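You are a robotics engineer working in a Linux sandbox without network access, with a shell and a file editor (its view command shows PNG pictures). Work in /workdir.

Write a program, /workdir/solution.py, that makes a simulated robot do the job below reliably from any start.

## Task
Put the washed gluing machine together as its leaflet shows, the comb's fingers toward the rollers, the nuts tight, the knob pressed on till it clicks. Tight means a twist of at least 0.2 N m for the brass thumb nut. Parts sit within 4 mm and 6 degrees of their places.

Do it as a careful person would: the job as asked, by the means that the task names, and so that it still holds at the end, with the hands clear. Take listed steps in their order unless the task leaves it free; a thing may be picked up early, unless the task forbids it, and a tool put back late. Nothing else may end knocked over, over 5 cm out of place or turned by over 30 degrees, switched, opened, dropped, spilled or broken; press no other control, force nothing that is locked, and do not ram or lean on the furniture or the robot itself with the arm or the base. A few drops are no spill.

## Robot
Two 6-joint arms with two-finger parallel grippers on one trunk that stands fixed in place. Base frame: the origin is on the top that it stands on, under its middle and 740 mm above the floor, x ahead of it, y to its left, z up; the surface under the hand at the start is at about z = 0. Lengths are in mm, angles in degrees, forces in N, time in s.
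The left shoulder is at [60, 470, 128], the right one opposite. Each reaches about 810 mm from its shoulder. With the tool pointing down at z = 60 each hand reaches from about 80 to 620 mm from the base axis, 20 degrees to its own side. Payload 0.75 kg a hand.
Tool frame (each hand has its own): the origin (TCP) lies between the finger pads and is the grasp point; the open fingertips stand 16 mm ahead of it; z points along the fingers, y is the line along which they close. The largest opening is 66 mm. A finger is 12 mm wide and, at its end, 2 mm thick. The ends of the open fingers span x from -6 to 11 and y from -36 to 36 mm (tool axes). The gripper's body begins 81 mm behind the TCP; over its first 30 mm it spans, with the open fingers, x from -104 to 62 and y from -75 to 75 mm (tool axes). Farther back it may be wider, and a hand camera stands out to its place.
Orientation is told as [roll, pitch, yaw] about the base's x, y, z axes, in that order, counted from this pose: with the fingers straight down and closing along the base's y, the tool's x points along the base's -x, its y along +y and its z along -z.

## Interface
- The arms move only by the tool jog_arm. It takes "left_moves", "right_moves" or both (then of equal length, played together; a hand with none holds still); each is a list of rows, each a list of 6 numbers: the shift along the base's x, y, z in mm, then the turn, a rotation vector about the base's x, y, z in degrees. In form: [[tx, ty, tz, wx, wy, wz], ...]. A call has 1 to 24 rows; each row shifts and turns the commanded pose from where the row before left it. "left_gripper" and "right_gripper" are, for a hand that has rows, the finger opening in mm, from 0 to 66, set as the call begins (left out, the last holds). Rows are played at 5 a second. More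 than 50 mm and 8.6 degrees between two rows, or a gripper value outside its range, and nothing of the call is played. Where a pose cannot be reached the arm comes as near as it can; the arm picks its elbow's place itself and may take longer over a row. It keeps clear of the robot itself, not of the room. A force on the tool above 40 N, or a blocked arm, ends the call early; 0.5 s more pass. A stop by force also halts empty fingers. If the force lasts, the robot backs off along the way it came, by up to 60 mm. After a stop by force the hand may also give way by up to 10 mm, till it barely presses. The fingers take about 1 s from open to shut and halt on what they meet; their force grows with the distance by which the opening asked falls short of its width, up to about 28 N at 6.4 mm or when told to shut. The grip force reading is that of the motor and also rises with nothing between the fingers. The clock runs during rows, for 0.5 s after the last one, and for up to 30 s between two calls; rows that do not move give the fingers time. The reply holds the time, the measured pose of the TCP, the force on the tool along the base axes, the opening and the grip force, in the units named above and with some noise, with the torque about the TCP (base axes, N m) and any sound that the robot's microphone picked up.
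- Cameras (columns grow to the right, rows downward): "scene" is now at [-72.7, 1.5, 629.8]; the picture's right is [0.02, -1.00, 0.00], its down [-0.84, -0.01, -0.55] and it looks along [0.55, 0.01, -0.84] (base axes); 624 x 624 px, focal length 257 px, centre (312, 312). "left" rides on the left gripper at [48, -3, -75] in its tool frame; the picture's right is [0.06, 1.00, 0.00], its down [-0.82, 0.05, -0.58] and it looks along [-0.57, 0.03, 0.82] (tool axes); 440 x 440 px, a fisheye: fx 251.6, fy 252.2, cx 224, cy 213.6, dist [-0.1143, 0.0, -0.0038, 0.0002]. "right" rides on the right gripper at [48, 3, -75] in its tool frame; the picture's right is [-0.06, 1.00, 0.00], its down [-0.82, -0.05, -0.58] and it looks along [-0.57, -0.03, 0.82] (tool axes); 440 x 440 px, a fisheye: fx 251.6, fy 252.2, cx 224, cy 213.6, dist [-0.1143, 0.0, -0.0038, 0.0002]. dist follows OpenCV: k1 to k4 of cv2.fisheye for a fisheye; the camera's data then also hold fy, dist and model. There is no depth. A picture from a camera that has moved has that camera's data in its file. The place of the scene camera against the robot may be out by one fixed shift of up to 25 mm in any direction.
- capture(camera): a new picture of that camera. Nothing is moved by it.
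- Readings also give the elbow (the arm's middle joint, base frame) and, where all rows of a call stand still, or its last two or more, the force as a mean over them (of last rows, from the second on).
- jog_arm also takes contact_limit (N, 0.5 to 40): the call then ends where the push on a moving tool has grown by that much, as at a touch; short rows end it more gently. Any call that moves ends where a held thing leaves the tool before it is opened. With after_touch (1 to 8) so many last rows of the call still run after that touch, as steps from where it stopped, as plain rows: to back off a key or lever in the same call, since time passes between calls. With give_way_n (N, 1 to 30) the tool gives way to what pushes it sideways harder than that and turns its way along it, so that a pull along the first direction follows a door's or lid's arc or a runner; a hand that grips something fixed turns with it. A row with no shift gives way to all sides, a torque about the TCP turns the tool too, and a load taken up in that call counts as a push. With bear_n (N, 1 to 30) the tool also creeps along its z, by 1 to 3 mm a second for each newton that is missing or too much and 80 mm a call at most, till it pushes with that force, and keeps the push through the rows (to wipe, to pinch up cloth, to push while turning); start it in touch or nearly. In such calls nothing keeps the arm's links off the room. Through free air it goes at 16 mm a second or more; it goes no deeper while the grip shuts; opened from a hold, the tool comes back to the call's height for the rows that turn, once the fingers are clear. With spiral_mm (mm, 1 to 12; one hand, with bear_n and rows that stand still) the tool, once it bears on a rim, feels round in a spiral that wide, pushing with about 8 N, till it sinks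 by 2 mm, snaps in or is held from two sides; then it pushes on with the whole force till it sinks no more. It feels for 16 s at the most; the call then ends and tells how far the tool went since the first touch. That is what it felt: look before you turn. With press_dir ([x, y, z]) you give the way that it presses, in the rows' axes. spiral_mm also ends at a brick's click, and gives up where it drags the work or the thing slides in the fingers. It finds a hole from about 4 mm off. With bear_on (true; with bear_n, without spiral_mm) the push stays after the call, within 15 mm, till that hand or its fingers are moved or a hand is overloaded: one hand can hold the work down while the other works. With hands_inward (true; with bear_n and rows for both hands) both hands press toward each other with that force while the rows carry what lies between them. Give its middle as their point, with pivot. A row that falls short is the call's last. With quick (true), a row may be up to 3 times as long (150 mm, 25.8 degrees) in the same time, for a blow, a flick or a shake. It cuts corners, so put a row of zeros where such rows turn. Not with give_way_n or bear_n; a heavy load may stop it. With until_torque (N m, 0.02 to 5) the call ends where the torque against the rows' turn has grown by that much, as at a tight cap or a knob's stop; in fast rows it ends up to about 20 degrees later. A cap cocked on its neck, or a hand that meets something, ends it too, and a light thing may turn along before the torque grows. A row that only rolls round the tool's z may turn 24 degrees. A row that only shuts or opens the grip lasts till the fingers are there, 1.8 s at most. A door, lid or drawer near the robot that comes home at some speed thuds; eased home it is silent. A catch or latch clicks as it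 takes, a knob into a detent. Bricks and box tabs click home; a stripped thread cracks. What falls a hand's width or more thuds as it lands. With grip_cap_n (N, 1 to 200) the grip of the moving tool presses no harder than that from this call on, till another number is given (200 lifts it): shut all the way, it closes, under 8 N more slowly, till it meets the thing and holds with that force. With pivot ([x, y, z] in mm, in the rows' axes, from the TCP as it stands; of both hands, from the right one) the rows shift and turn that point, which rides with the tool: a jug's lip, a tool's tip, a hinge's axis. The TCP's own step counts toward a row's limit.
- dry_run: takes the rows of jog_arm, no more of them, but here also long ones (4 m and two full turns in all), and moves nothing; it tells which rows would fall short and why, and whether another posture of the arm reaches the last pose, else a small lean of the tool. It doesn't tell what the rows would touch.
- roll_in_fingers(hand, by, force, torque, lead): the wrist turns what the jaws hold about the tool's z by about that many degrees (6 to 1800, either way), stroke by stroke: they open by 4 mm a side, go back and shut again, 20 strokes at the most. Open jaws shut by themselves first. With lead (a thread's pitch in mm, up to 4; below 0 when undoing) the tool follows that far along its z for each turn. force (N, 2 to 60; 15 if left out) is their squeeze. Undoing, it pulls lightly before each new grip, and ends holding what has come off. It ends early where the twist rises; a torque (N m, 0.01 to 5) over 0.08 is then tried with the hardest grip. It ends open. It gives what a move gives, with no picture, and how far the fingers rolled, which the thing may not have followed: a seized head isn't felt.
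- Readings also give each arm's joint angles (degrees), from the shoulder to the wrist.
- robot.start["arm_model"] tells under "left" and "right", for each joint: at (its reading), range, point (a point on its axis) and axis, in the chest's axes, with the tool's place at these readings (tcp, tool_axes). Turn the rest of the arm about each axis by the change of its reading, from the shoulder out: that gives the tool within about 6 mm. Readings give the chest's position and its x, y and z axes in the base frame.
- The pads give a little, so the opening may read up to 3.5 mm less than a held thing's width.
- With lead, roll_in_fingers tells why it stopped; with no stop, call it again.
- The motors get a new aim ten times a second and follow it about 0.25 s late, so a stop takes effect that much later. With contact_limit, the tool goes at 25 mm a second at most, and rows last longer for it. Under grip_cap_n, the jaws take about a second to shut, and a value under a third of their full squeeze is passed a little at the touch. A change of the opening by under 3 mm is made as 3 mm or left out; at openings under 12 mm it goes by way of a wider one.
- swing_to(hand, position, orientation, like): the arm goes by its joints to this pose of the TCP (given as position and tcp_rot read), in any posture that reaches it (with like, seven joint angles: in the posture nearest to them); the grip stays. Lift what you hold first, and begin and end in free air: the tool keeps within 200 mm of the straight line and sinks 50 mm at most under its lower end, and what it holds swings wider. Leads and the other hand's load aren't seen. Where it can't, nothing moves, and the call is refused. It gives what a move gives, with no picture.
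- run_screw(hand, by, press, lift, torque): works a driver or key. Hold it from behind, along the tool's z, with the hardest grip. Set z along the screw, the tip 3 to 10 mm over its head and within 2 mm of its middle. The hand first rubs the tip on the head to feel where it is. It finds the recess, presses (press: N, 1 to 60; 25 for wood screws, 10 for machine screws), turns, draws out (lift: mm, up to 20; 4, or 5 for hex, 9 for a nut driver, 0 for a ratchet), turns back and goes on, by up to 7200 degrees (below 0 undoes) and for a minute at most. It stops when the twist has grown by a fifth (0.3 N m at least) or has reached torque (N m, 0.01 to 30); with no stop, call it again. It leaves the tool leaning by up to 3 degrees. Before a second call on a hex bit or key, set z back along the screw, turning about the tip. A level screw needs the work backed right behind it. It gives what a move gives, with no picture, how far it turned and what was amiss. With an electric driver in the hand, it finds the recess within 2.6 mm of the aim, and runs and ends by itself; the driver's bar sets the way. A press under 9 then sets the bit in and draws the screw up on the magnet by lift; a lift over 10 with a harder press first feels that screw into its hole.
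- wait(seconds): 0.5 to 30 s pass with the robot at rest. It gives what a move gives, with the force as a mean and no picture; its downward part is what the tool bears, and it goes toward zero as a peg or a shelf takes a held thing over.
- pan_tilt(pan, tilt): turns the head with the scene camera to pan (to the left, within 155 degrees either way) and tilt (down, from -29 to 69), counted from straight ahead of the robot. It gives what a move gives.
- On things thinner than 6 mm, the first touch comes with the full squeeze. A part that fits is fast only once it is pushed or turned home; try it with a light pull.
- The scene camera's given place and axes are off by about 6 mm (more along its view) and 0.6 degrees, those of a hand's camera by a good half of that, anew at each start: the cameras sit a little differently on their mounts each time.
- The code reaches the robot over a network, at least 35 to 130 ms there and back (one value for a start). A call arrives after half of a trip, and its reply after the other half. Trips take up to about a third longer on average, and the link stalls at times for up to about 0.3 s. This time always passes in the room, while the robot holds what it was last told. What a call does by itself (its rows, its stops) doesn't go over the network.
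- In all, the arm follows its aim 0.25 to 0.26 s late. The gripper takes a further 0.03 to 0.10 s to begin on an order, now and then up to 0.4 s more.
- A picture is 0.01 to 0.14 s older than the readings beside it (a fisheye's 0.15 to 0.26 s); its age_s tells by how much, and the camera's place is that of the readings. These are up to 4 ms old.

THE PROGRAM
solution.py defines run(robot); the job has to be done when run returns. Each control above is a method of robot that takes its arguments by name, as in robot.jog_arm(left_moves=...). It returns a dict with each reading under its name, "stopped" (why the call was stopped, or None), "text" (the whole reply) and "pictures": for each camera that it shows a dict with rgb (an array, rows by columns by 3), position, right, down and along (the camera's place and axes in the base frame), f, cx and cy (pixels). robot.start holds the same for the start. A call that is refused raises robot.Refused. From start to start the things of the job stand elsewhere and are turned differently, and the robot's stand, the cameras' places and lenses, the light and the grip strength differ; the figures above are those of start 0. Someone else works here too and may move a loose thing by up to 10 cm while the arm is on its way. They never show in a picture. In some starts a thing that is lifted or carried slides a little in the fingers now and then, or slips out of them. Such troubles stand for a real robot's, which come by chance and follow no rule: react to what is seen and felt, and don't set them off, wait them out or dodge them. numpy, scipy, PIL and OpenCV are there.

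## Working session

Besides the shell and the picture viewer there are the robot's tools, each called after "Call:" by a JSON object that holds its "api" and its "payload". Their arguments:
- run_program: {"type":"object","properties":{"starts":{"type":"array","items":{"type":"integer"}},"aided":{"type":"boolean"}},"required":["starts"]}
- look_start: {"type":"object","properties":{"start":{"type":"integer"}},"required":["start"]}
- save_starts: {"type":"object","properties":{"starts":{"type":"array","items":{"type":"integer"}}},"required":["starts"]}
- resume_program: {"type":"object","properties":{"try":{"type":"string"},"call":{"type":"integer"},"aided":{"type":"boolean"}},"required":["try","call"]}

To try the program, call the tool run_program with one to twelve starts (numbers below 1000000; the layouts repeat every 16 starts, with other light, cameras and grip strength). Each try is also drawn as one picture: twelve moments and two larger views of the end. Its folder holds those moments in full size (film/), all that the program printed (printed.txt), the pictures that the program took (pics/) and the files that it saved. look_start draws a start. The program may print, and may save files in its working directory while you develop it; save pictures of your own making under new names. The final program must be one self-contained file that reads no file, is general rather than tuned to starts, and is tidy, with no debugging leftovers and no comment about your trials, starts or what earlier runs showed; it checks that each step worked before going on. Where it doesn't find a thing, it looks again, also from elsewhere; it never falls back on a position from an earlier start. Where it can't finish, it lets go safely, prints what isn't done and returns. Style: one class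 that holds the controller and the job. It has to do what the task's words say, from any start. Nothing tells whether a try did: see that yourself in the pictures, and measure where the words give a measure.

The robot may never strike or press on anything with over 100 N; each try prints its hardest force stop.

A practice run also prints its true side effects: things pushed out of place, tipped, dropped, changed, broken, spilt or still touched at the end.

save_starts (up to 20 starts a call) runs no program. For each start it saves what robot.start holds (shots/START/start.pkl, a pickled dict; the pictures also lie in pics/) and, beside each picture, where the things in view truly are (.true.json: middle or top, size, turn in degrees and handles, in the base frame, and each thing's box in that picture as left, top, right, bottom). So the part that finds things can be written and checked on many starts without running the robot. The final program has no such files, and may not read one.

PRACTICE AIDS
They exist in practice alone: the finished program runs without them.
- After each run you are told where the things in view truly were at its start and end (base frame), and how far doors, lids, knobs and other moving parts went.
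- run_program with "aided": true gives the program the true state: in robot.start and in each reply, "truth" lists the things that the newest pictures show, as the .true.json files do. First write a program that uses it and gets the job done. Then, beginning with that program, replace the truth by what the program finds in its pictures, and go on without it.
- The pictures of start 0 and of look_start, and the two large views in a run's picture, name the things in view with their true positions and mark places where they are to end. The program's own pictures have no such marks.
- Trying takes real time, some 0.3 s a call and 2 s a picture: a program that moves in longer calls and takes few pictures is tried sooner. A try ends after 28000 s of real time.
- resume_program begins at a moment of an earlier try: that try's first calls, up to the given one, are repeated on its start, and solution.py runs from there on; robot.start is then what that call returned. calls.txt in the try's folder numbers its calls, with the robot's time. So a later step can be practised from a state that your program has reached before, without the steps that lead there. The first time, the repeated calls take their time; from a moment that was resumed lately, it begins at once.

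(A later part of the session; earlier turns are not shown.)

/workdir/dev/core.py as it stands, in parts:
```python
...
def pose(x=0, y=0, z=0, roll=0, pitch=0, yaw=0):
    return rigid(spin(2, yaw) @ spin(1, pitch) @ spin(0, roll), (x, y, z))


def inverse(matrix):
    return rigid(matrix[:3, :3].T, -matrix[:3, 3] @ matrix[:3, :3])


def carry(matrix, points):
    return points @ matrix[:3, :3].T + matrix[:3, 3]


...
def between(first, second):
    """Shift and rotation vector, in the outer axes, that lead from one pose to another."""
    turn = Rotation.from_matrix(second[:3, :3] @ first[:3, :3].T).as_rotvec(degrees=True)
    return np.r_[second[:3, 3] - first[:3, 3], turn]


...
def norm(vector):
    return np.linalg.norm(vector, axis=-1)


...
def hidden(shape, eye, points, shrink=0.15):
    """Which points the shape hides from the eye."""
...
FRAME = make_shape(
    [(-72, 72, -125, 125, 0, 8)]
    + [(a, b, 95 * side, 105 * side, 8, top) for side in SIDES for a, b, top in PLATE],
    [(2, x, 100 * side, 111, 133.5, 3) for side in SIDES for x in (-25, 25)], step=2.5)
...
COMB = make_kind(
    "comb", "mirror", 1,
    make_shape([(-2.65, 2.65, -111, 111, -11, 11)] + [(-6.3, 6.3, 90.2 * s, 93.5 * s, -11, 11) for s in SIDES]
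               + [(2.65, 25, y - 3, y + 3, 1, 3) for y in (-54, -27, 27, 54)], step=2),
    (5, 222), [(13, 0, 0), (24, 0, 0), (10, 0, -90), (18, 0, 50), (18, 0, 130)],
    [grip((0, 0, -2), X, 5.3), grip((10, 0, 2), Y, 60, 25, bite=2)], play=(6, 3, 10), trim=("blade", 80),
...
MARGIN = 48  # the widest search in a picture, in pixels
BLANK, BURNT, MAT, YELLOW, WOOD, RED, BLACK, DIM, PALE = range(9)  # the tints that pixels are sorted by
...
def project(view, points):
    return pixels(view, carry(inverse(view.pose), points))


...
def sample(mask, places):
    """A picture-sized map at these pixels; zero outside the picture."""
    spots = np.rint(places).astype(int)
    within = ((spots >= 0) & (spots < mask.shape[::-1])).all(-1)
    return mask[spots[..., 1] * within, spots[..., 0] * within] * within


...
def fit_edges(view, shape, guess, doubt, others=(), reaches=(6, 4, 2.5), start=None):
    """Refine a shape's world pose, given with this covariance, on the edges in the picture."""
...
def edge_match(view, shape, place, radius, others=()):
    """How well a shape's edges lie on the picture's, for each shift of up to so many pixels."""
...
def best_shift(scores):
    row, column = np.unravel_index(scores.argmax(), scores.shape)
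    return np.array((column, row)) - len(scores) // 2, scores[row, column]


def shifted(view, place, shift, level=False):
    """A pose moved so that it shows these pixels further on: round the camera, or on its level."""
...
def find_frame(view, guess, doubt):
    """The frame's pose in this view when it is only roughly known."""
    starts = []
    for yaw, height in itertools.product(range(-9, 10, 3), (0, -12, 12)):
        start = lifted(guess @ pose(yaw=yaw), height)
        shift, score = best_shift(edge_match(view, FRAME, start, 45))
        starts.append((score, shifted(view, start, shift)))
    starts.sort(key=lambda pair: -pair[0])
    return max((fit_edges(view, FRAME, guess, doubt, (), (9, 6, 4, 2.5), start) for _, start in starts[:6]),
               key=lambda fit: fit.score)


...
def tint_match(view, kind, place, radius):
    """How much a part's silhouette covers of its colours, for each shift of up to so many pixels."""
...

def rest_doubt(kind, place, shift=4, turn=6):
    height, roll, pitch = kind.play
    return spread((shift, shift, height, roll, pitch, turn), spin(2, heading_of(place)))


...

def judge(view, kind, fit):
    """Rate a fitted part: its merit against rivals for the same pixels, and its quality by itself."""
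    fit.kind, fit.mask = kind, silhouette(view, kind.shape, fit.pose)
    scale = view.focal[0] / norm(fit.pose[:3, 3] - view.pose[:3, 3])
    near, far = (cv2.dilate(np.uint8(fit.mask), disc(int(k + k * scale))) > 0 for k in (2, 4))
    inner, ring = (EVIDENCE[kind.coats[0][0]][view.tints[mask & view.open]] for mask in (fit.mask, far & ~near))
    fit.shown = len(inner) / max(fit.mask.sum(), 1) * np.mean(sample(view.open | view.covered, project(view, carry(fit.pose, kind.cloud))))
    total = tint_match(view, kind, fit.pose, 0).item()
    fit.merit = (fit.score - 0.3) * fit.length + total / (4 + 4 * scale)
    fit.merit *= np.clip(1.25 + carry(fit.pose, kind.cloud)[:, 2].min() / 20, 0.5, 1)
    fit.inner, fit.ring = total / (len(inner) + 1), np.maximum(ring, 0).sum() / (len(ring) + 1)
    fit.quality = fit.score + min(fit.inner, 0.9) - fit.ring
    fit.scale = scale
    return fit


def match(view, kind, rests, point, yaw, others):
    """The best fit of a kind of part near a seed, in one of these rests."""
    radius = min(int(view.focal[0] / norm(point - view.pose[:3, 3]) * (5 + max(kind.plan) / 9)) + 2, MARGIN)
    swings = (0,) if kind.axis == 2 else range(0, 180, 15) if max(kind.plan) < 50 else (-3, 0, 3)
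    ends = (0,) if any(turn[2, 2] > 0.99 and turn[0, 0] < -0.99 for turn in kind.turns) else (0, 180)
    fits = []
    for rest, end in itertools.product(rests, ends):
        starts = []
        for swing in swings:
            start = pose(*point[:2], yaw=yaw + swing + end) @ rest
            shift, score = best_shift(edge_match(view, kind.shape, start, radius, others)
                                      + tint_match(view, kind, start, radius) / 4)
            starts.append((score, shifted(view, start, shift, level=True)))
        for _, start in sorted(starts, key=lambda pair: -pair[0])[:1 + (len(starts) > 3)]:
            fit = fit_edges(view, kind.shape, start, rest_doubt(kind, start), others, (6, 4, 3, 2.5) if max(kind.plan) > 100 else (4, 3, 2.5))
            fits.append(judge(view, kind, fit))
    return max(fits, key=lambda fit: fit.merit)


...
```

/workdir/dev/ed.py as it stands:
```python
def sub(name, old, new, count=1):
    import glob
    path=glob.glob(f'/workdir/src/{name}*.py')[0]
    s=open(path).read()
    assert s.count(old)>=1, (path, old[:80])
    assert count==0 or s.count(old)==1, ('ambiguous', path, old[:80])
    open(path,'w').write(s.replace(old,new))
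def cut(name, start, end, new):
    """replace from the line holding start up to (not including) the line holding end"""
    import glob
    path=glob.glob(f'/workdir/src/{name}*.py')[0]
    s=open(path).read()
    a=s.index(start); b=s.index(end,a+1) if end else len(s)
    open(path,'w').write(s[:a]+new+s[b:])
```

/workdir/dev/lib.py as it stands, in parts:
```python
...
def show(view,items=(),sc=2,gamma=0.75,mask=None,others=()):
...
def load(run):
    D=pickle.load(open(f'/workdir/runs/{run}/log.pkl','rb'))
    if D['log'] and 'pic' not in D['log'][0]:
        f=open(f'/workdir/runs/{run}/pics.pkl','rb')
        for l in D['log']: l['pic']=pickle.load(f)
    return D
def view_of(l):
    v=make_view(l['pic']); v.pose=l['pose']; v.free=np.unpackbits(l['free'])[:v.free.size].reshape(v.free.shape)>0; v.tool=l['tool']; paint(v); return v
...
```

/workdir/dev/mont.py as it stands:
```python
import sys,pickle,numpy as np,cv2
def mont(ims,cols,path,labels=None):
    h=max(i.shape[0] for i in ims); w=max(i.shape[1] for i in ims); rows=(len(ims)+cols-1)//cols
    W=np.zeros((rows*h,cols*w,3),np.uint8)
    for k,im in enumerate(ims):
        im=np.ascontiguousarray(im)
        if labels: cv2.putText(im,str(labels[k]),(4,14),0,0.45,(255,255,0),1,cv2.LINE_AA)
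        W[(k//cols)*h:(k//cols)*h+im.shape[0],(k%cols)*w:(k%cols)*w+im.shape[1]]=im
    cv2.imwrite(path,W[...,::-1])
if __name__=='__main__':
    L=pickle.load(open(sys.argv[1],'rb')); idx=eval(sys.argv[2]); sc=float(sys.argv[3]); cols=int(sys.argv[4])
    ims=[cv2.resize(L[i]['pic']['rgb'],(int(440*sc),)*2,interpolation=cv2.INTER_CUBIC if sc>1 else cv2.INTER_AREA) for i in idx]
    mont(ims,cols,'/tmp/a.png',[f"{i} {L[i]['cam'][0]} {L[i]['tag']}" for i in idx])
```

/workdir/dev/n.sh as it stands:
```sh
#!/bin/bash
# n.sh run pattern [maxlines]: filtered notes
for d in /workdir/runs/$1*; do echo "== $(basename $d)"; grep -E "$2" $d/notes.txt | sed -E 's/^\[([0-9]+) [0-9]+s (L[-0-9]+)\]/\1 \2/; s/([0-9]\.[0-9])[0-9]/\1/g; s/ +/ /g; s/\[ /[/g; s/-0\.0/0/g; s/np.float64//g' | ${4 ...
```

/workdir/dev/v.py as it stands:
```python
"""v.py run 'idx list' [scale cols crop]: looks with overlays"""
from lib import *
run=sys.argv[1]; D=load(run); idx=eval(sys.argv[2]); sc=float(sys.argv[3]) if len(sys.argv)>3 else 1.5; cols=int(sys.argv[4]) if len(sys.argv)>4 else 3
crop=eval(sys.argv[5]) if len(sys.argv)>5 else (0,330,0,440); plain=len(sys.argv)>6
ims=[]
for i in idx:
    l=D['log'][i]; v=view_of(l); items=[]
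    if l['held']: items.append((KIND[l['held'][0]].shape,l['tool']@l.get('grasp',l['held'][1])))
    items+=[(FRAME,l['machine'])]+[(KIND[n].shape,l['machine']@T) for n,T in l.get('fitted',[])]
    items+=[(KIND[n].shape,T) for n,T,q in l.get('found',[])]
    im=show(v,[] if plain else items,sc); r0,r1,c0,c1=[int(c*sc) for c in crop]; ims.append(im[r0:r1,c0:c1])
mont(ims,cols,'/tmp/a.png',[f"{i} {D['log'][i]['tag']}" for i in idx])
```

View /tmp/b.png

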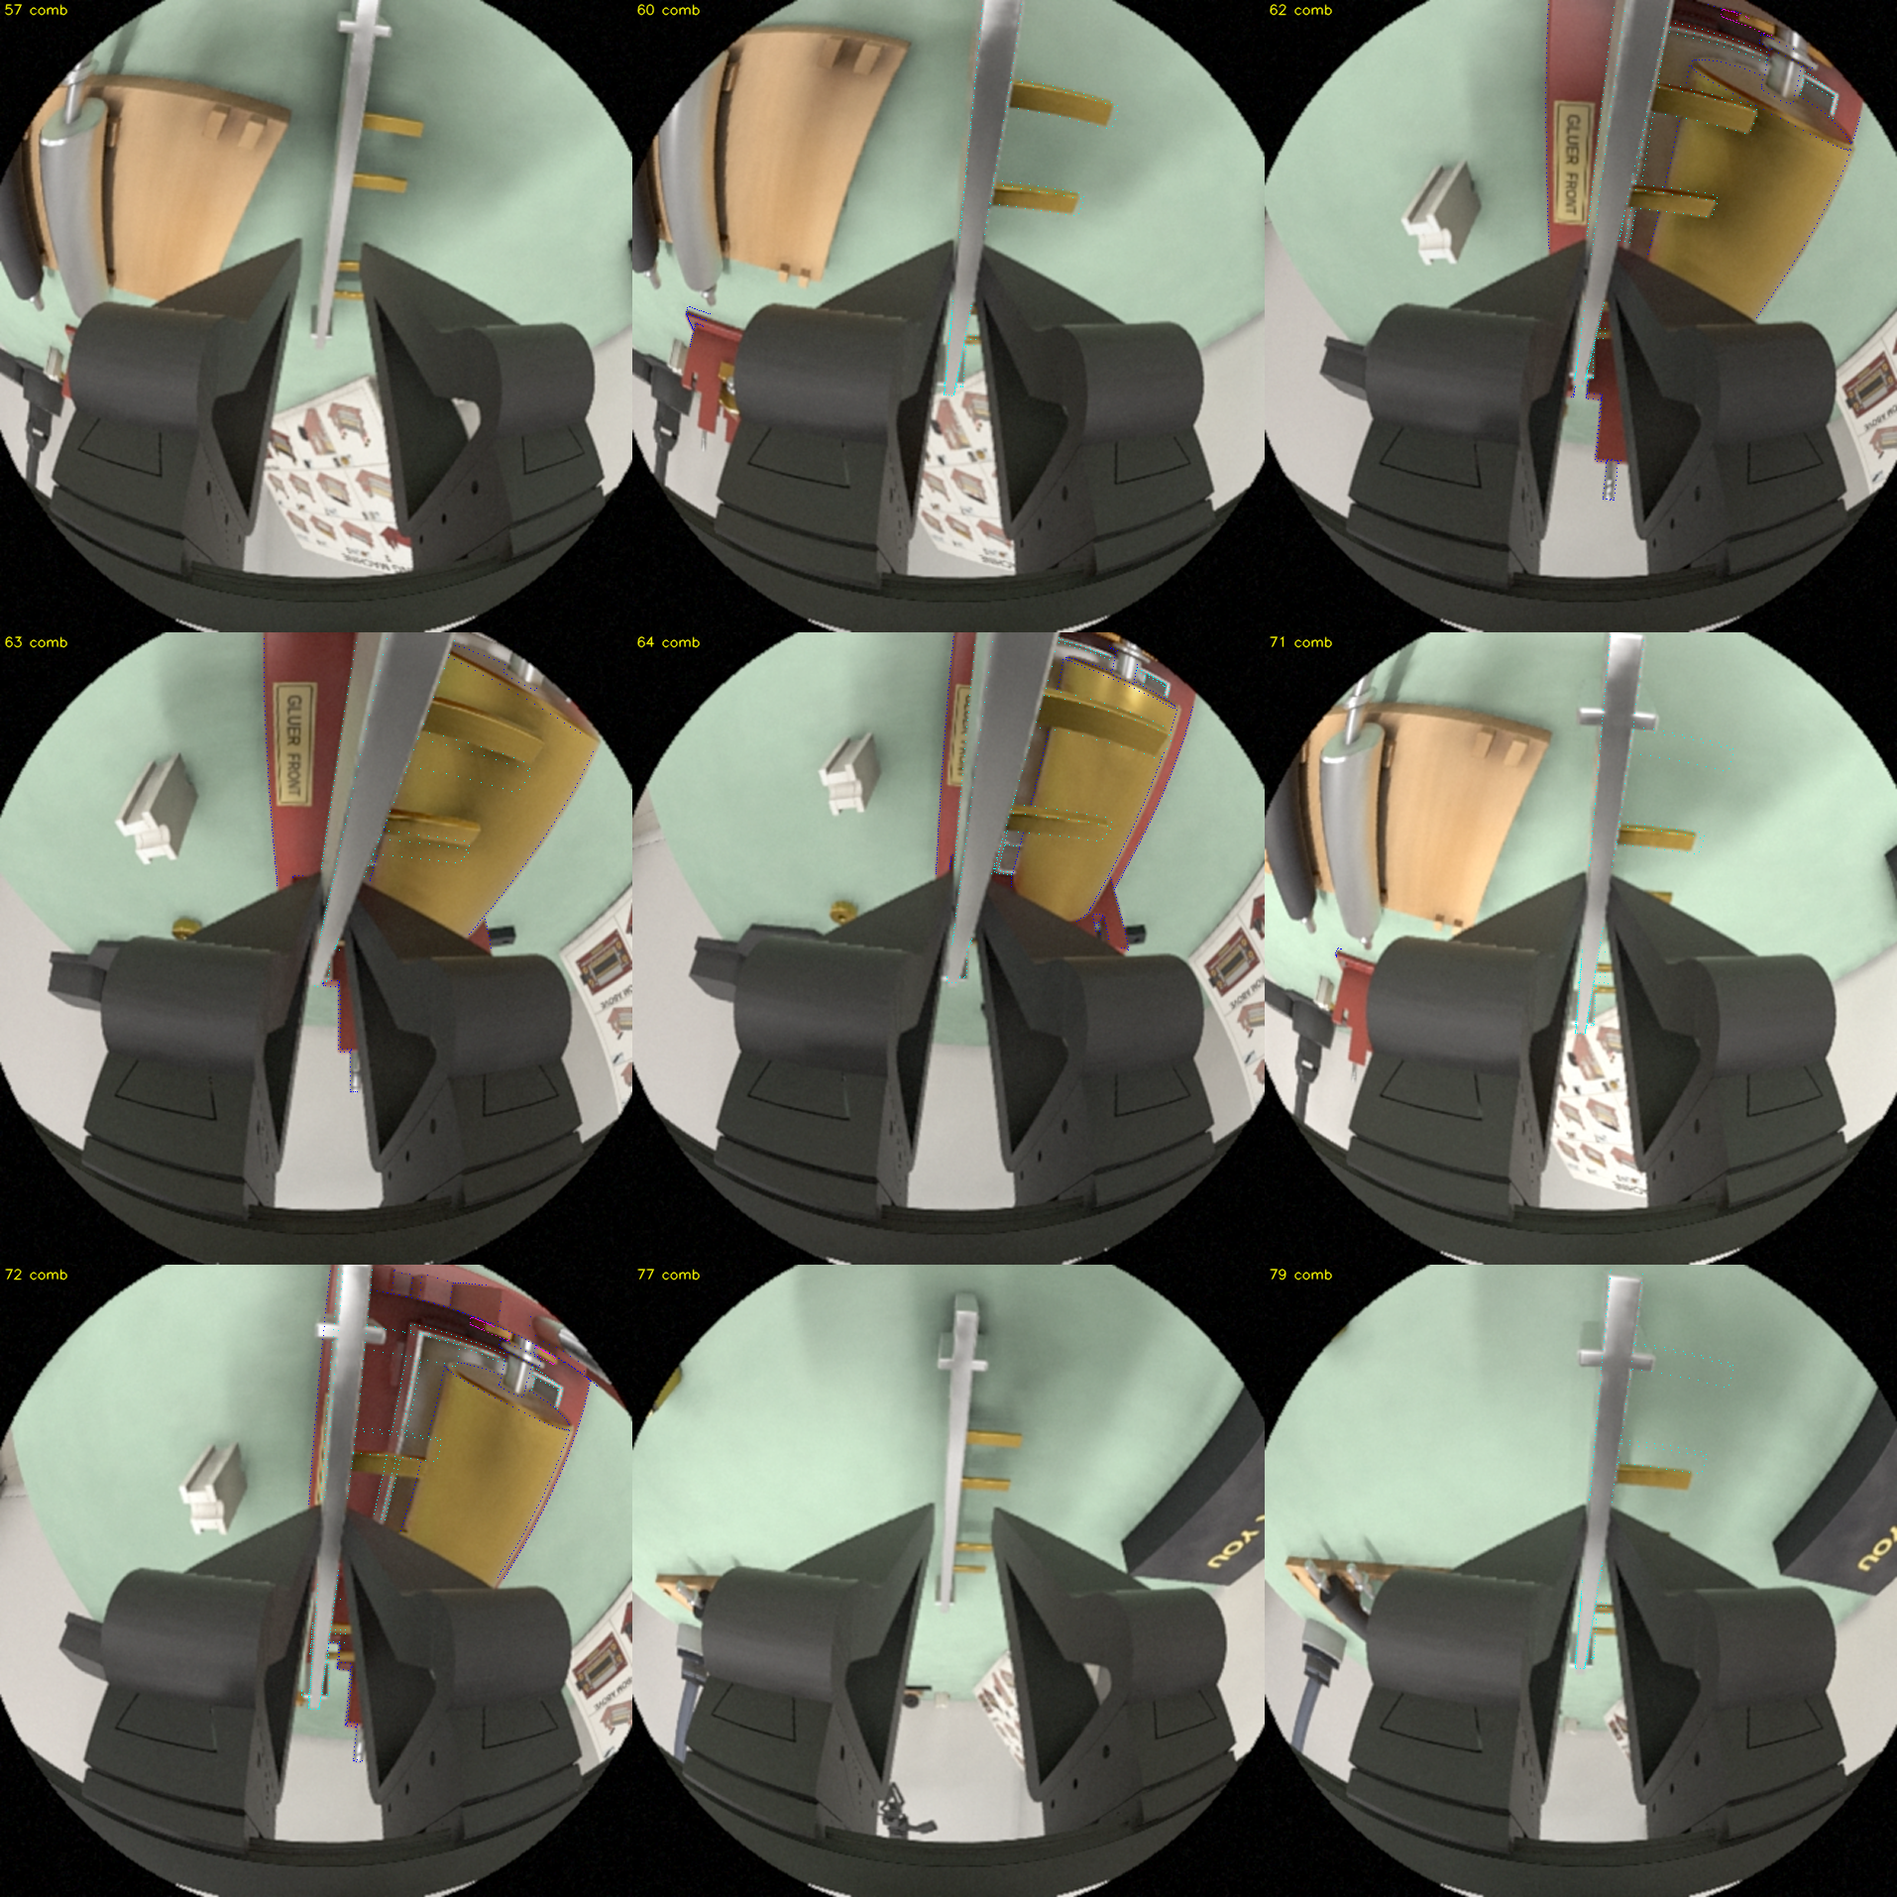

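View /tmp/a.png

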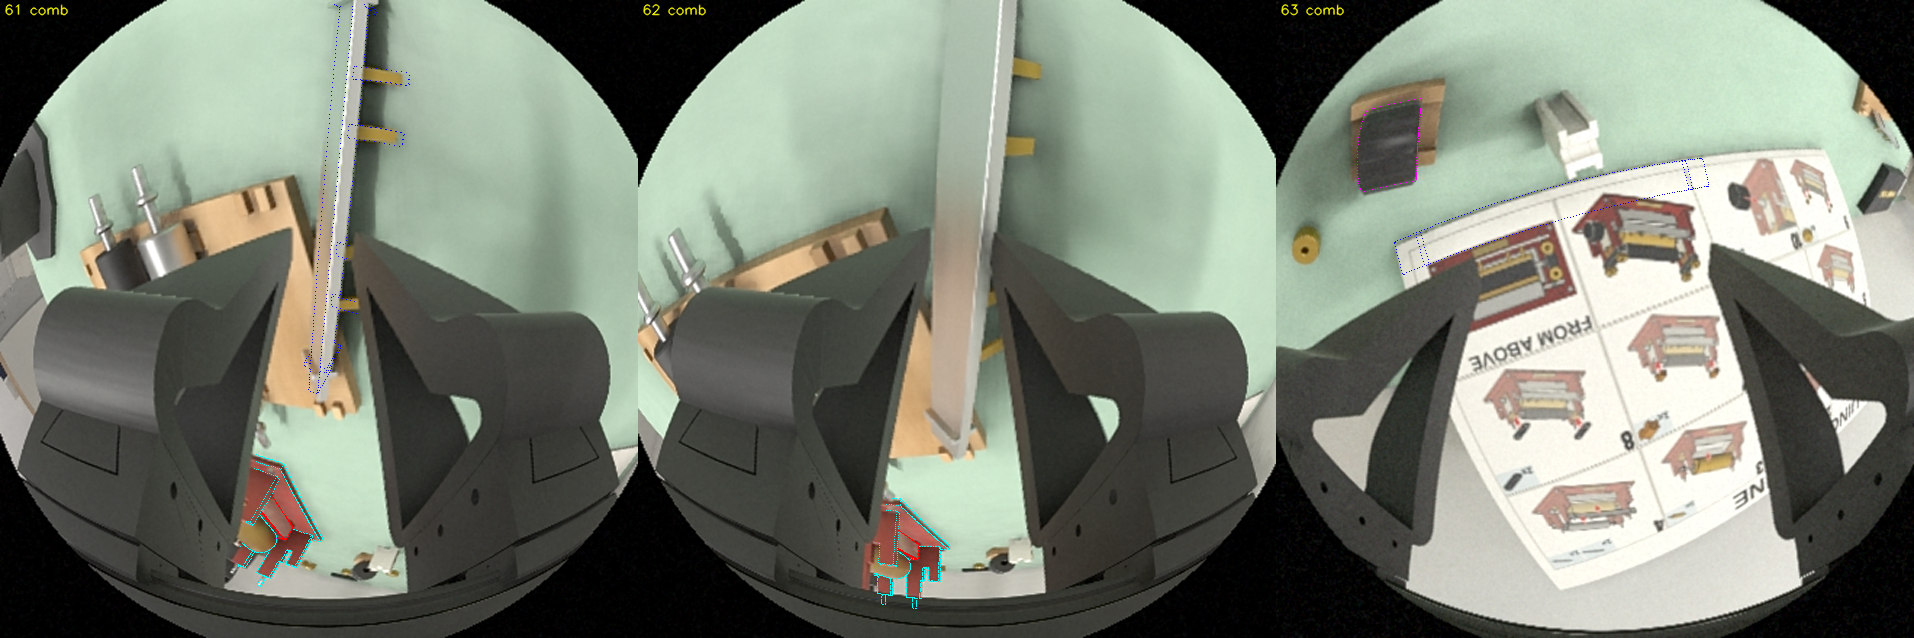

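```bash
cd /workdir/dev; cat > t_comb.py <<'EOF'
from lib import *
def blades(view,place,others=()):
    pts=np.array([(x,y+d,3) for x in (8,12,16,20,23) for y in (-54,-27,27,54) for d in (-1.5,0,1.5)],float)
    eye=carry(inverse(place),view.pose[:3,3]); pts[:,2]=3 if eye[2]>2 else 1
    pts=carry(place,pts[~hidden(COMB.shape,eye,pts)])
    t=sample(view.tints,project(view,pts)); return (t==YELLOW).sum(),np.count_nonzero(t)
if __name__=='__main__':
  for run in sys.argv[1:]:
    D=load(run); out=[]
    for i,l in enumerate(D['log']):
        for n,T,q in l.get('found',[]):
            if n=='comb':
                v=view_of(l); out.append('%d(%d,%d p%d) q%.1f %d/%d'%(i,*T[:2,3],np.degrees(np.arctan2(-T[2,0],T[2,2])),q,*blades(v,T)))
    print(run[4:],' | '.join(out))
EOF
python t_comb.py 037_start{48,49,50,51,52,56,58,61} 036_start{32,40}; cd ..; dev/n.sh 037 "." 3000 | awk '/^==/{print} /===== 4 comb/{f=1} /DONE 5 /{f=0} f&&/PECK|LOW|SETBACK|STOP/' | cut -c1-150 | grep -v "no comb"
```

```text
start48 9(473,239 p-87) q1.6 43/60 | 10(472,264 p-87) q1.0 23/60 | 11(467,258 p-105) q1.5 0/60 | 16(472,237 p-94) q1.7 0/45 | 22(467,-55 p51) q1.0 0/0 | 85(473,241 p-89) q1.6 60/60 | 87(472,241 p-86) q1.7 11/60 | 88(473,241 p-89) q1.6 58/60 | 92(471,247 p-87) q1.7 12/60 | 93(470,248 p-92) q1.6 9/60 | 97(460,253 p-87) q1.7 5/60 | 98(459,257 p-86) q1.6 3/60 | 102(459,257 p-87) q1.7 12/60 | 103(459,257 p-90) q1.6 60/60 | 107(99,262 p-89) q1.6 60/60 | 108(98,262 p-90) q1.6 60/60 | 113(149,151 p0) q1.6 39/39
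start49 10(502,365 p-9) q1.7 51/60 | 14(375,345 p109) q1.0 0/0 | 15(502,367 p-1) q1.7 60/60 | 24(548,-69 p-64) q1.1 0/60 | 26(541,-44 p43) q1.2 0/0 | 68(500,367 p2) q1.6 48/48
start50 8(176,258 p7) q1.2 60/60 | 9(354,213 p-2) q1.7 45/60 | 10(357,214 p38) q1.6 60/60 | 14(357,214 p16) q1.7 52/52 | 56(356,214 p0) q1.5 31/46
start51 9(405,226 p-86) q1.6 32/60 | 10(405,225 p-87) q1.5 48/60 | 11(403,222 p-96) q1.8 0/60 | 13(406,226 p-86) q1.6 29/45 | 14(406,225 p-84) q1.6 18/45 | 19(539,-143 p153) q1.0 0/0 | 57(403,224 p-91) q1.7 60/60 | 62(141,-200 p0) q1.6 30/30 | 63(139,-201 p-1) q1.7 8/34
start52 10(508,272 p11) q1.8 60/60 | 14(288,287 p-81) q1.2 0/60 | 15(509,300 p37) q1.3 30/60 | 16(506,274 p2) q1.8 35/60 | 58(505,273 p-2) q1.7 27/40
start56 10(349,324 p0) q1.5 45/60 | 11(352,324 p0) q1.5 59/60 | 16(349,323 p13) q1.6 60/60 | 67(348,325 p-1) q1.4 24/39
start58 11(396,238 p-3) q1.8 27/60 | 16(396,238 p0) q1.2 48/60 | 66(386,257 p1) q1.4 30/45 | 67(396,234 p1) q1.6 58/58 | 95(284,207 p-79) q1.1 0/60 | 99(292,195 p60) q1.1 0/0
start61 9(536,-61 p119) q1.1 0/0 | 11(472,388 p40) q1.3 48/48 | 13(538,-14 p50) q1.0 0/0 | 14(476,387 p33) q1.6 0/12 | 16(472,387 p40) q1.5 48/48 | 22(534,-70 p126) q1.1 0/0 | 25(538,-57 p44) q1.2 0/0 | 61(472,387 p0) q1.4 34/39 | 63(535,-104 p44) q1.1 0/0 | 64(538,-106 p19) q1.0 0/12 | 65(533,62 p132) q1.1 0/0 | 67(540,93 p129) q1.0 0/0 | 67(382,313 p-71) q1.0 0/54
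start32 9(474,240 p-86) q1.5 37/60 | 11(474,241 p-87) q1.7 0/60 | 15(473,243 p-96) q1.7 0/60 | 24(466,-55 p128) q1.0 0/0 | 87(473,241 p-84) q1.5 30/60 | 88(473,240 p-88) q1.6 7/60 | 89(474,240 p-85) q1.7 1/60 | 90(473,241 p-95) q1.6 0/60 | 91(473,240 p-88) q1.7 12/60
start40 10(348,323 p1) q1.5 60/60 | 12(320,318 p1) q1.2 28/60 | 15(349,323 p14) q1.7 60/60
== 037_start48
238 L86 SETBACK the comb does not lie where it was seen do:1883 fetch:1562 take:1491 grab:1457 refit:1438
258 L91 STOP stopped in row 4 (left hand): the force on the tool passed its limit at 44 N (the readings
258 L91 SETBACK the left arm was halted: stopped in row 4 (left hand): the force on the tool passed its limit at 44 N (the readings are from after the
280 L96 STOP stopped in row 8 (left hand): the held thing left the tool; the commanded pose is now the 
280 L96 SETBACK the comb slipped out of the left hand do:1883 fetch:1562 take:1491 grab:1473 shift:1175 trace:1170 play:1135
299 L101 STOP stopped in row 4 (left hand): the force on the tool passed its limit at 49 N (the readings
299 L101 SETBACK the left arm was halted: stopped in row 4 (left hand): the force on the tool passed its limit at 49 N (the readings are from after th
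362 L118 PECK False [0.0 0.0 0.0] [0 0.5 8.6 -0.5 -0.4 -0.1] short -8.3 [0.7, -0.6, 0.4]
364 L119 LOW [-0.1 0.6 0.9 -0.4 -0.4 -0.2] short 1.7 [1.7, -1.3, 11.0]
== 037_start49
237 L73 PECK False [0.0 0.0 0.0] [-1.2 -0.4 10.7 0 0.0 -0.3] short -7.1 [0.3, -0.8, 0.5]
239 L74 LOW [-1.0 0.5 1.7 -0.3 -0.1 -0.3] short 2.4 [-0.4, -0.3, 5.4]
== 037_start50
191 L61 PECK False [0.0 0.0 0.0] [-0.1 -0.3 13.1 -2.7 -0.4 0.0] short 0.4 [0.1, 1.8, 3.6]
198 L62 PECK False [0.0 0.0 0.0] [-0.2 -0.4 11.5 -3.8 -0.6 0.1] short 1.0 [1.0, -0.5, 2.5]
205 L63 PECK False [0.5 0.0 0.0] [-0.4 -1.0 10.3 -4.2 -0.3 0.0] short 0.7 [1.9, -2.3, 6.9]
211 L64 PECK False [-0.6 0.4 0.0] [-1.1 0.3 4.7 0.4 0.1 0] short -12.4 [2.4, -6.4, -0.8]
213 L65 LOW [-1.0 0 1.4 -0.3 0.1 0] short 2.1 [3.0, -8.5, 5.9]
== 037_start51
221 L68 PECK False [0.0 0.0 0.0] [-0.7 0.5 12.1 -0.6 0.2 0] short -4.6 [-0.6, 0.5, 0.1]
223 L69 LOW [-0.6 0.4 1.9 -0.8 0.1 0.0] short 3.5 [-2.5, -0.9, 13.5]
== 037_start52
192 L64 PECK False [0.0 0.0 0.0] [-0.2 0.6 10.0 -0.5 0 -0.1] short -6.8 [0.4, -0.1, 0.2]
194 L65 LOW [-0.5 0.5 1.0 0 0.0 0] short 1.0 [-0.4, -1.7, 10.2]
== 037_start56
217 L72 PECK False [0.0 0.0 0.0] [0.2 1.0 9.8 0.0 0.0 0.0] short -8.1 [-0.3, -0.2, 0.2]
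219 L73 LOW [0.4 0.9 1.7 -0.1 0.0 0.1] short 2.0 [0.0, 0.0, 11.3]
== 037_start58
185 L63 PECK False [0.0 0.0 0.0] [0.6 6.8 15.8 10.1 0.1 -0.9] short 17.6 [-0.1, 12.1, 7.0]
186 L63 SETBACK the comb has swung round in the fingers do:1883 mount:1656 put_in:1646 insert:1626 peck:1597 check_hold:1583
213 L72 SETBACK the comb has swung round in the fingers do:1883 mount:1654 approach:1591 check_hold:1583
227 L76 SETBACK the comb does not lie where it was seen do:1883 fetch:1562 take:1491 refit:1438
243 L80 SETBACK the comb has swung round in the fingers do:1883 mount:1654 approach:1591 check_hold:1583
263 L85 SETBACK the fingers did not close on the comb do:1883 fetch:1562 take:1491 grab:1470
== 037_start61
60 L26 SETBACK the bearing does not lie where it was seen do:1883 fetch:1562 take:1491 refit:1438
81 L32 PECK False [0.0 0.0 0.0] [0.3 -0.2 67.9 -0.6 -0.3 0.3] short -6.8 [0.5, -0.4, 1.9]
83 L33 LOW [0.2 -0.1 7.2 -1.1 -0.2 1.3] short 7.4 [0.7, 0.3, 1.9]
98 L36 STOP stopped in row 8 (right hand): the held thing left the tool; the commanded pose is now the
98 L36 SETBACK the bearing slipped out of the right hand do:1883 fetch:1562 take:1491 grab:1473 shift:1175 trace:1170 play:1135
121 L43 PECK False [0.0 0.0 0.0] [0.6 -0.1 67.8 -0.3 -0.8 0.2] short -6.8 [0.3, 0.0, 0.0]
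123 L44 LOW [0.9 -0.6 6.0 -0.3 1.0 0.9] short 6.3 [1.2, 1.5, 2.9]
147 L51 PECK False [0.0 0.0 0.0] [0.5 -1.9 5.7 -0.4 -0.4 -0.4] short -3.3 [1.0, -1.0, -0.1]
170 L58 PECK False [0.0 0.0 0.0] [0.5 -0.1 4.4 -1.0 -0.1 0.0] short -1.3 [1.0, -1.3, 4.5]
172 L59 PECK True [0.0 0.0 0.0] [-0.5 0.7 1.4 -0.1 0 0.0] short -6.5 [1.7, -2.7, 6.9]
185 L62 SETBACK the comb does not lie where it was seen do:1883 fetch:1562 take:1491 grab:1457 refit:1438
```

```bash
cd /workdir/dev; python v.py 037_start48 "[85,86,88,91,93,96,98,101,103]" 1.3 3 "(20,340,0,440)"; cd ..; dev/n.sh 037_start48 "." 3000 | sed -n '/===== 4 comb/,/ L106/p' | grep -vE "line_up|STOP" | cut -c1-130 | head -48
```

```text
231 L84 ===== 4 comb
231 L84 PLAN comb left 27.0 False [467.8 258.6 10.6] tool z [0.1 0.0 -0.9] x [-0.9 -0.3 -0.1]
233 L85 scan [array([6.1, -17.6, 0.7, -22.4, -13.8, 177.4])]
233 L85 refit 0.4 [-0.8 4.0 -0.7 -0.2 -1.1 -2.1]
238 L86 refit 0.3 [-0.5 -0.2 1.5 1.1 -0.5 0.6]
238 L86 SETBACK the comb does not lie where it was seen do:1883 fetch:1562 take:1491 grab:1457 refit:1438
242 L87 ===== 4 comb
242 L87 PLAN comb left 25.3 False [472.7 241.9 11.7] tool z [0.0 0.0 -1.0] x [-0.9 -0.3 0]
244 L88 scan [array([1.1, -0.7, -0.4, -1.0, 1.9, 0.0])]
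244 L88 refit 0.6 [-0.6 -0.1 1.9 1.0 0.8 0.4]
248 L89 refit 0.7 [-1.4 2.4 0.3 -0.4 0.9 0.0]
250 L90 refit 0.6 [-0.4 1.4 0.2 -0.4 1.0 0.1]
256 L91 refit 0.6 [-1.4 2.8 -0.5 0.6 -1.5 -0.1]
258 L91 SETBACK the left arm was halted: stopped in row 4 (left hand): the force on the tool passed its limit at 44 N (the reading
262 L92 ===== 4 comb
262 L92 PLAN comb left 26.1 False [471.1 247.9 12.1] tool z [0.0 0.0 -1.0] x [0.9 0.3 0.0]
265 L93 scan [array([-0.1, 0.1, -0.7, -3.1, 4.0, 0.5])]
265 L93 refit 0.6 [0.1 0.0 0.6 0.4 -0.2 -0.1]
269 L94 refit 0.7 [-2.1 -0.3 1.3 1.5 -1.0 -1.7]
274 L95 refit 0.7 [-1.8 1.9 0.1 0.1 -0.9 -0.5]
277 L96 refit 0.7 [-2.0 1.0 0.1 0.2 -0.1 -0.7]
278 L96 miss [0.7 2.4 0.7 -0.2 -0.2 -0.5]
279 L96 gap 59.1 33.0
280 L96 SETBACK the comb slipped out of the left hand do:1883 fetch:1562 take:1491 grab:1473 shift:1175 trace:1170 play:1135
285 L97 ===== 4 comb
285 L97 PLAN comb left 25.8 False [460.3 253.9 12.3] tool z [-0.1 0.0 -0.9] x [-0.9 -0.3 0.1]
287 L98 scan [array([-0.3, 3.7, -2.5, -0.3, -0.7, 0])]
287 L98 refit 0.7 [1.1 -4.3 1.9 1.3 2.6 0.4]
291 L99 refit 0.6 [-0.3 0.6 1.2 -0.7 -0.1 -0.1]
293 L100 refit 0.5 [-0.1 1.1 0.2 -0.1 0.2 0.0]
297 L101 refit 0.6 [-0.4 2.6 -0.2 -0.2 -0.5 0]
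299 L101 SETBACK the left arm was halted: stopped in row 4 (left hand): the force on the tool passed its limit at 49 N (the readin
303 L102 ===== 4 comb
303 L102 PLAN comb left 26.3 False [459.4 257.9 12.5] tool z [0.1 0.1 -0.9] x [-0.9 -0.3 -0.1]
305 L103 scan [array([0.5, -0.7, 1.5, -0.2, 2.2, 0.4])]
305 L103 refit 0.7 [0.0 0 0.0 0.0 0 0.0]
309 L104 refit 0.7 [-0.2 -0.3 -0.6 -0.7 2.0 0.1]
311 L104 miss [1.5 -3.0 0.9 0.6 -2.2 0.1]
312 L104 gap 59.1 32.6
314 L105 hold 0.6 439 [-0.1 -0.4 -1.1 -0.4 1.2 0.0] frame 0.0 0
317 L106 hold 0.6 438 [-0.1 0.1 0.2 0.0 -0.9 0.0] frame 0.6 392
```

View /tmp/a.png

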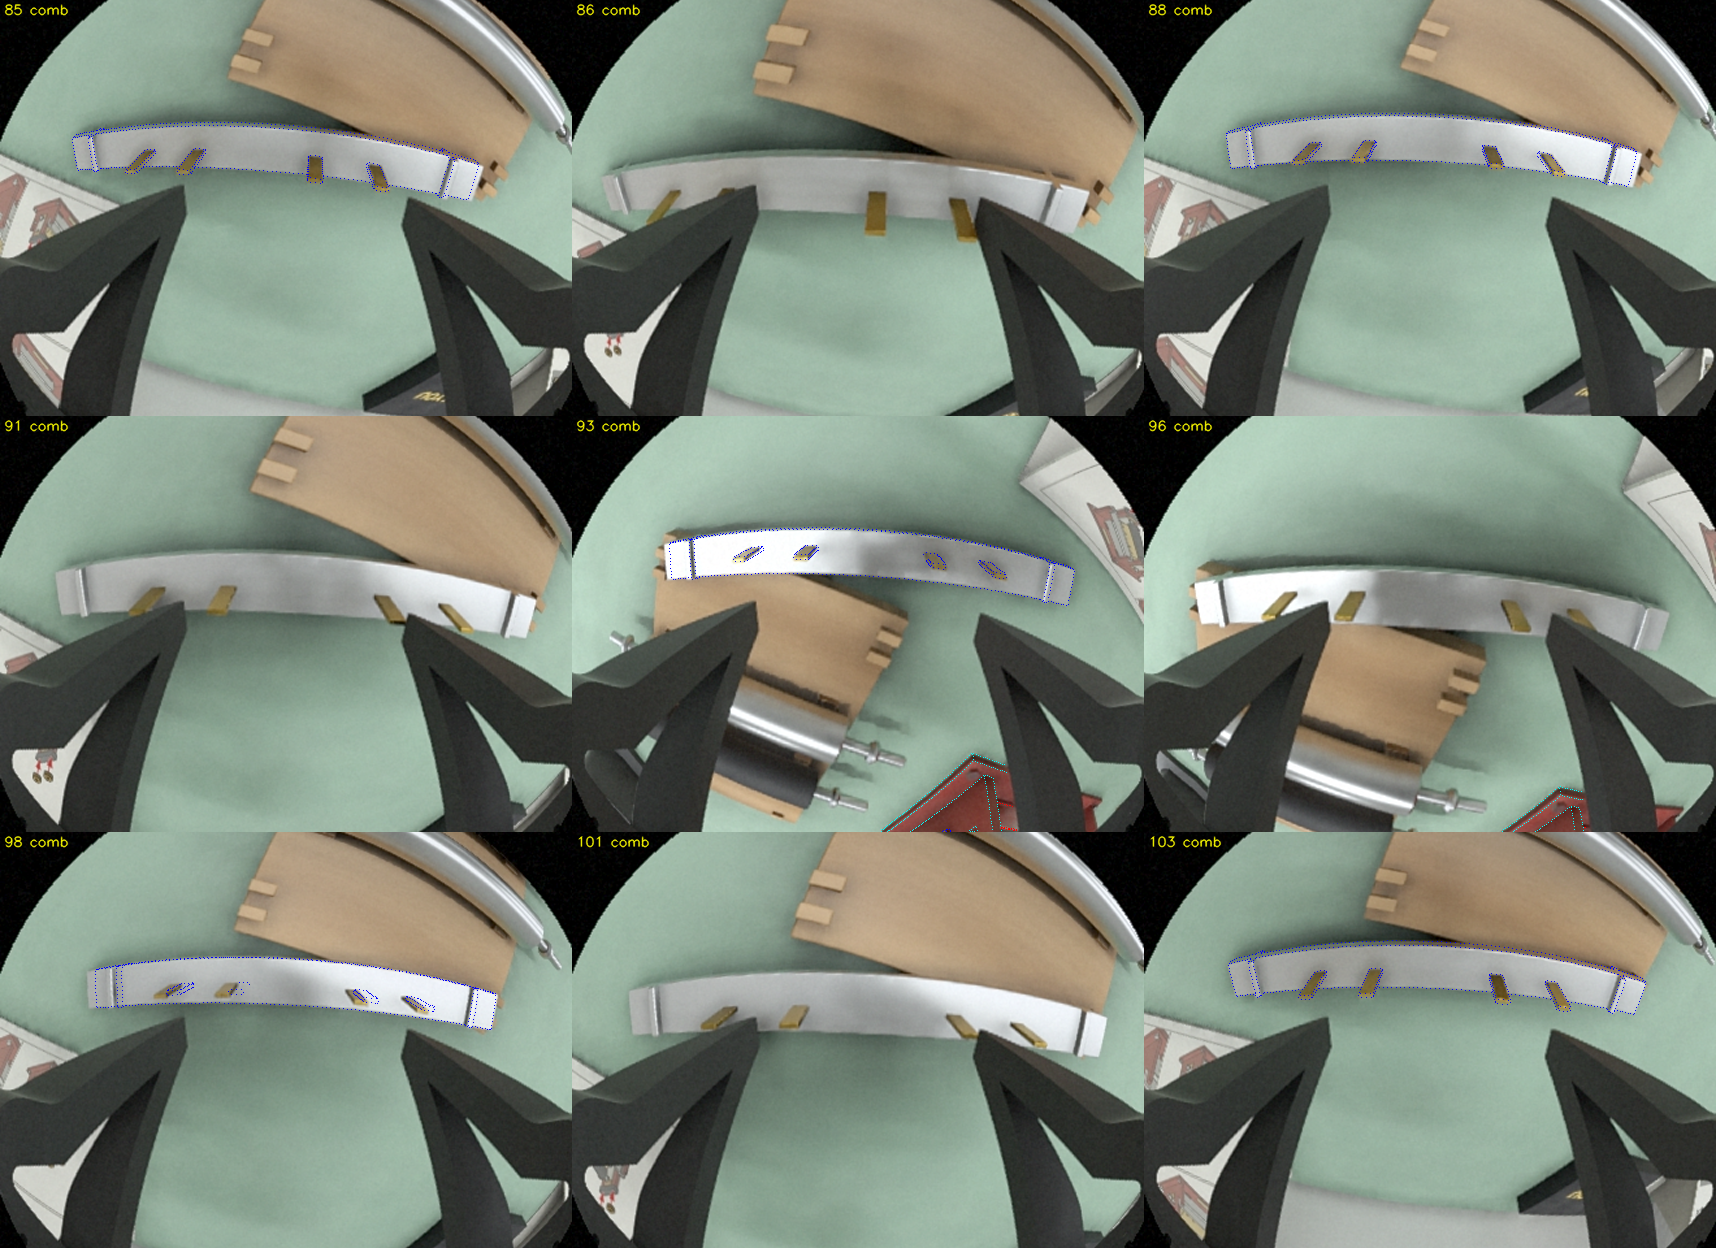

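```bash
cd /workdir/dev; python - <<'EOF'
from ed import *
sub('35','''def rest_doubt(kind, place, shift=4, turn=6):
    height, roll, pitch = kind.play
''','''def rest_doubt(kind, place, shift=4, turn=6, most=10):
    height, roll, pitch = np.minimum(kind.play, most)
''')
sub('35','''def judge(''','''def blades_shown(view, place):
    """Whether a comb's brass blades show where they should."""
    points = np.array(list(itertools.product((8, 12, 16, 20, 23), (-54, -27, 27, 54), (1, 3))), float)
    points = points[~hidden(COMB.shape, carry(inverse(place), view.pose[:3, 3]), points)]
    tints = sample(view.tints, project(view, carry(place, points)))
    return np.isin(tints, (YELLOW, WOOD)).sum() > 0.4 * np.count_nonzero(tints) + 2


def judge(''')
sub('35','''    fit.quality = fit.score + min(fit.inner, 0.9) - fit.ring
''','''    fit.quality = fit.score + min(fit.inner, 0.9) - fit.ring
    if kind is COMB and not blades_shown(view, fit.pose):
        fit.quality -= 0.3
''')
sub('35','''def match(view''','''def slid(view, kind, place, reach, others):
    """A part's pose slid on its level, by up to so many mm, to where it suits the view best; and how well."""
    radius = min(int(view.focal[0] / norm(place[:3, 3] - view.pose[:3, 3]) * reach) + 2, MARGIN)
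    shift, score = best_shift(edge_match(view, kind.shape, place, radius, others)
                              + tint_match(view, kind, place, radius) / 4)
    return shifted(view, place, shift, level=True), score


def match(view''')
cut('35','    radius = min(int(view.focal[0] / norm(point','    swings = ','')
cut('35','        starts = []\n        for swing','    return max(fits, key=lambda fit: fit.merit)','''        starts = [slid(view, kind, pose(*point[:2], yaw=yaw + swing + end) @ rest, 5 + length / 9, others)
                  for swing in swings]
        for start, _ in sorted(starts, key=lambda pair: -pair[1])[:1 + (len(starts) > 3)]:
            fit = fit_edges(view, kind.shape, start, rest_doubt(kind, start), others,
                            (6, 4, 3, 2.5) if length > 100 else (4, 3, 2.5))
            fits.append(judge(view, kind, fit))
''')
sub('35','''    swings = (0,) if kind.axis == 2 else range(0, 180, 15) if max(kind.plan) < 50''','''    length = max(kind.plan)
    swings = (0,) if kind.axis == 2 else range(0, 180, 15) if length < 50''')
EOF
cat > t_comb2.py <<'EOF'
from lib import *
ims=[];lab=[]
for run,src,idx in (('037_start61',16,(61,62)),('037_start58',11,(57,58)),('037_start58',67,(67,68)),('037_start52',16,(58,59))):
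    D=load(run); T=[T for n,T,q in D['log'][src]['found'] if n=='comb'][0]
    for k,i in enumerate(idx):
        l=D['log'][i]; v=view_of(l); others=[(FRAME,l['machine'])]; v.rest=np.uint8(v.tints*v.free)
        T0=T
        if k==0: T,_=slid(v,COMB,T,6,others)
        f=fit_edges(v,COMB.shape,T,rest_doubt(COMB,T,3,4,3),others); T=f.pose
        print(run,i,'%.2f'%f.score,between(T0,T),blades_shown(v,T))
        ims.append(show(v,[(COMB.shape,T)],1.6)[:500,150:550]); lab.append(f'{run[-2:]} {i}')
mont(ims,4,'/tmp/a.png',lab)
EOF
python t_comb2.py
```

```text
037_start61 61 0.71 [ 0.01  0.12 -0.12 -1.02  0.13 -0.26] True
037_start61 62 0.71 [ 0.03 -0.34 -0.03 -0.42 -1.54 -0.04] True
037_start58 57 0.64 [ 0.08 -1.13  0.23 -0.89  0.22 -0.37] True
037_start58 58 0.58 [-0.11 -1.36 -0.22 -1.50  2.64  0.22] True
037_start58 67 0.66 [ 0.12 -0.25 -0.23 -0.11 -0.03  0.01] True
037_start58 68 0.59 [ 0.01  0.13 -0.75  0.32 -1.32  0.03] True
037_start52 58 0.79 [-1.25 -0.42 -1.70 -0.53  4.91 -0.16] True
037_start52 59 0.69 [ 1.05 -0.67  0.89  0.10 -2.18 -0.19] True
```

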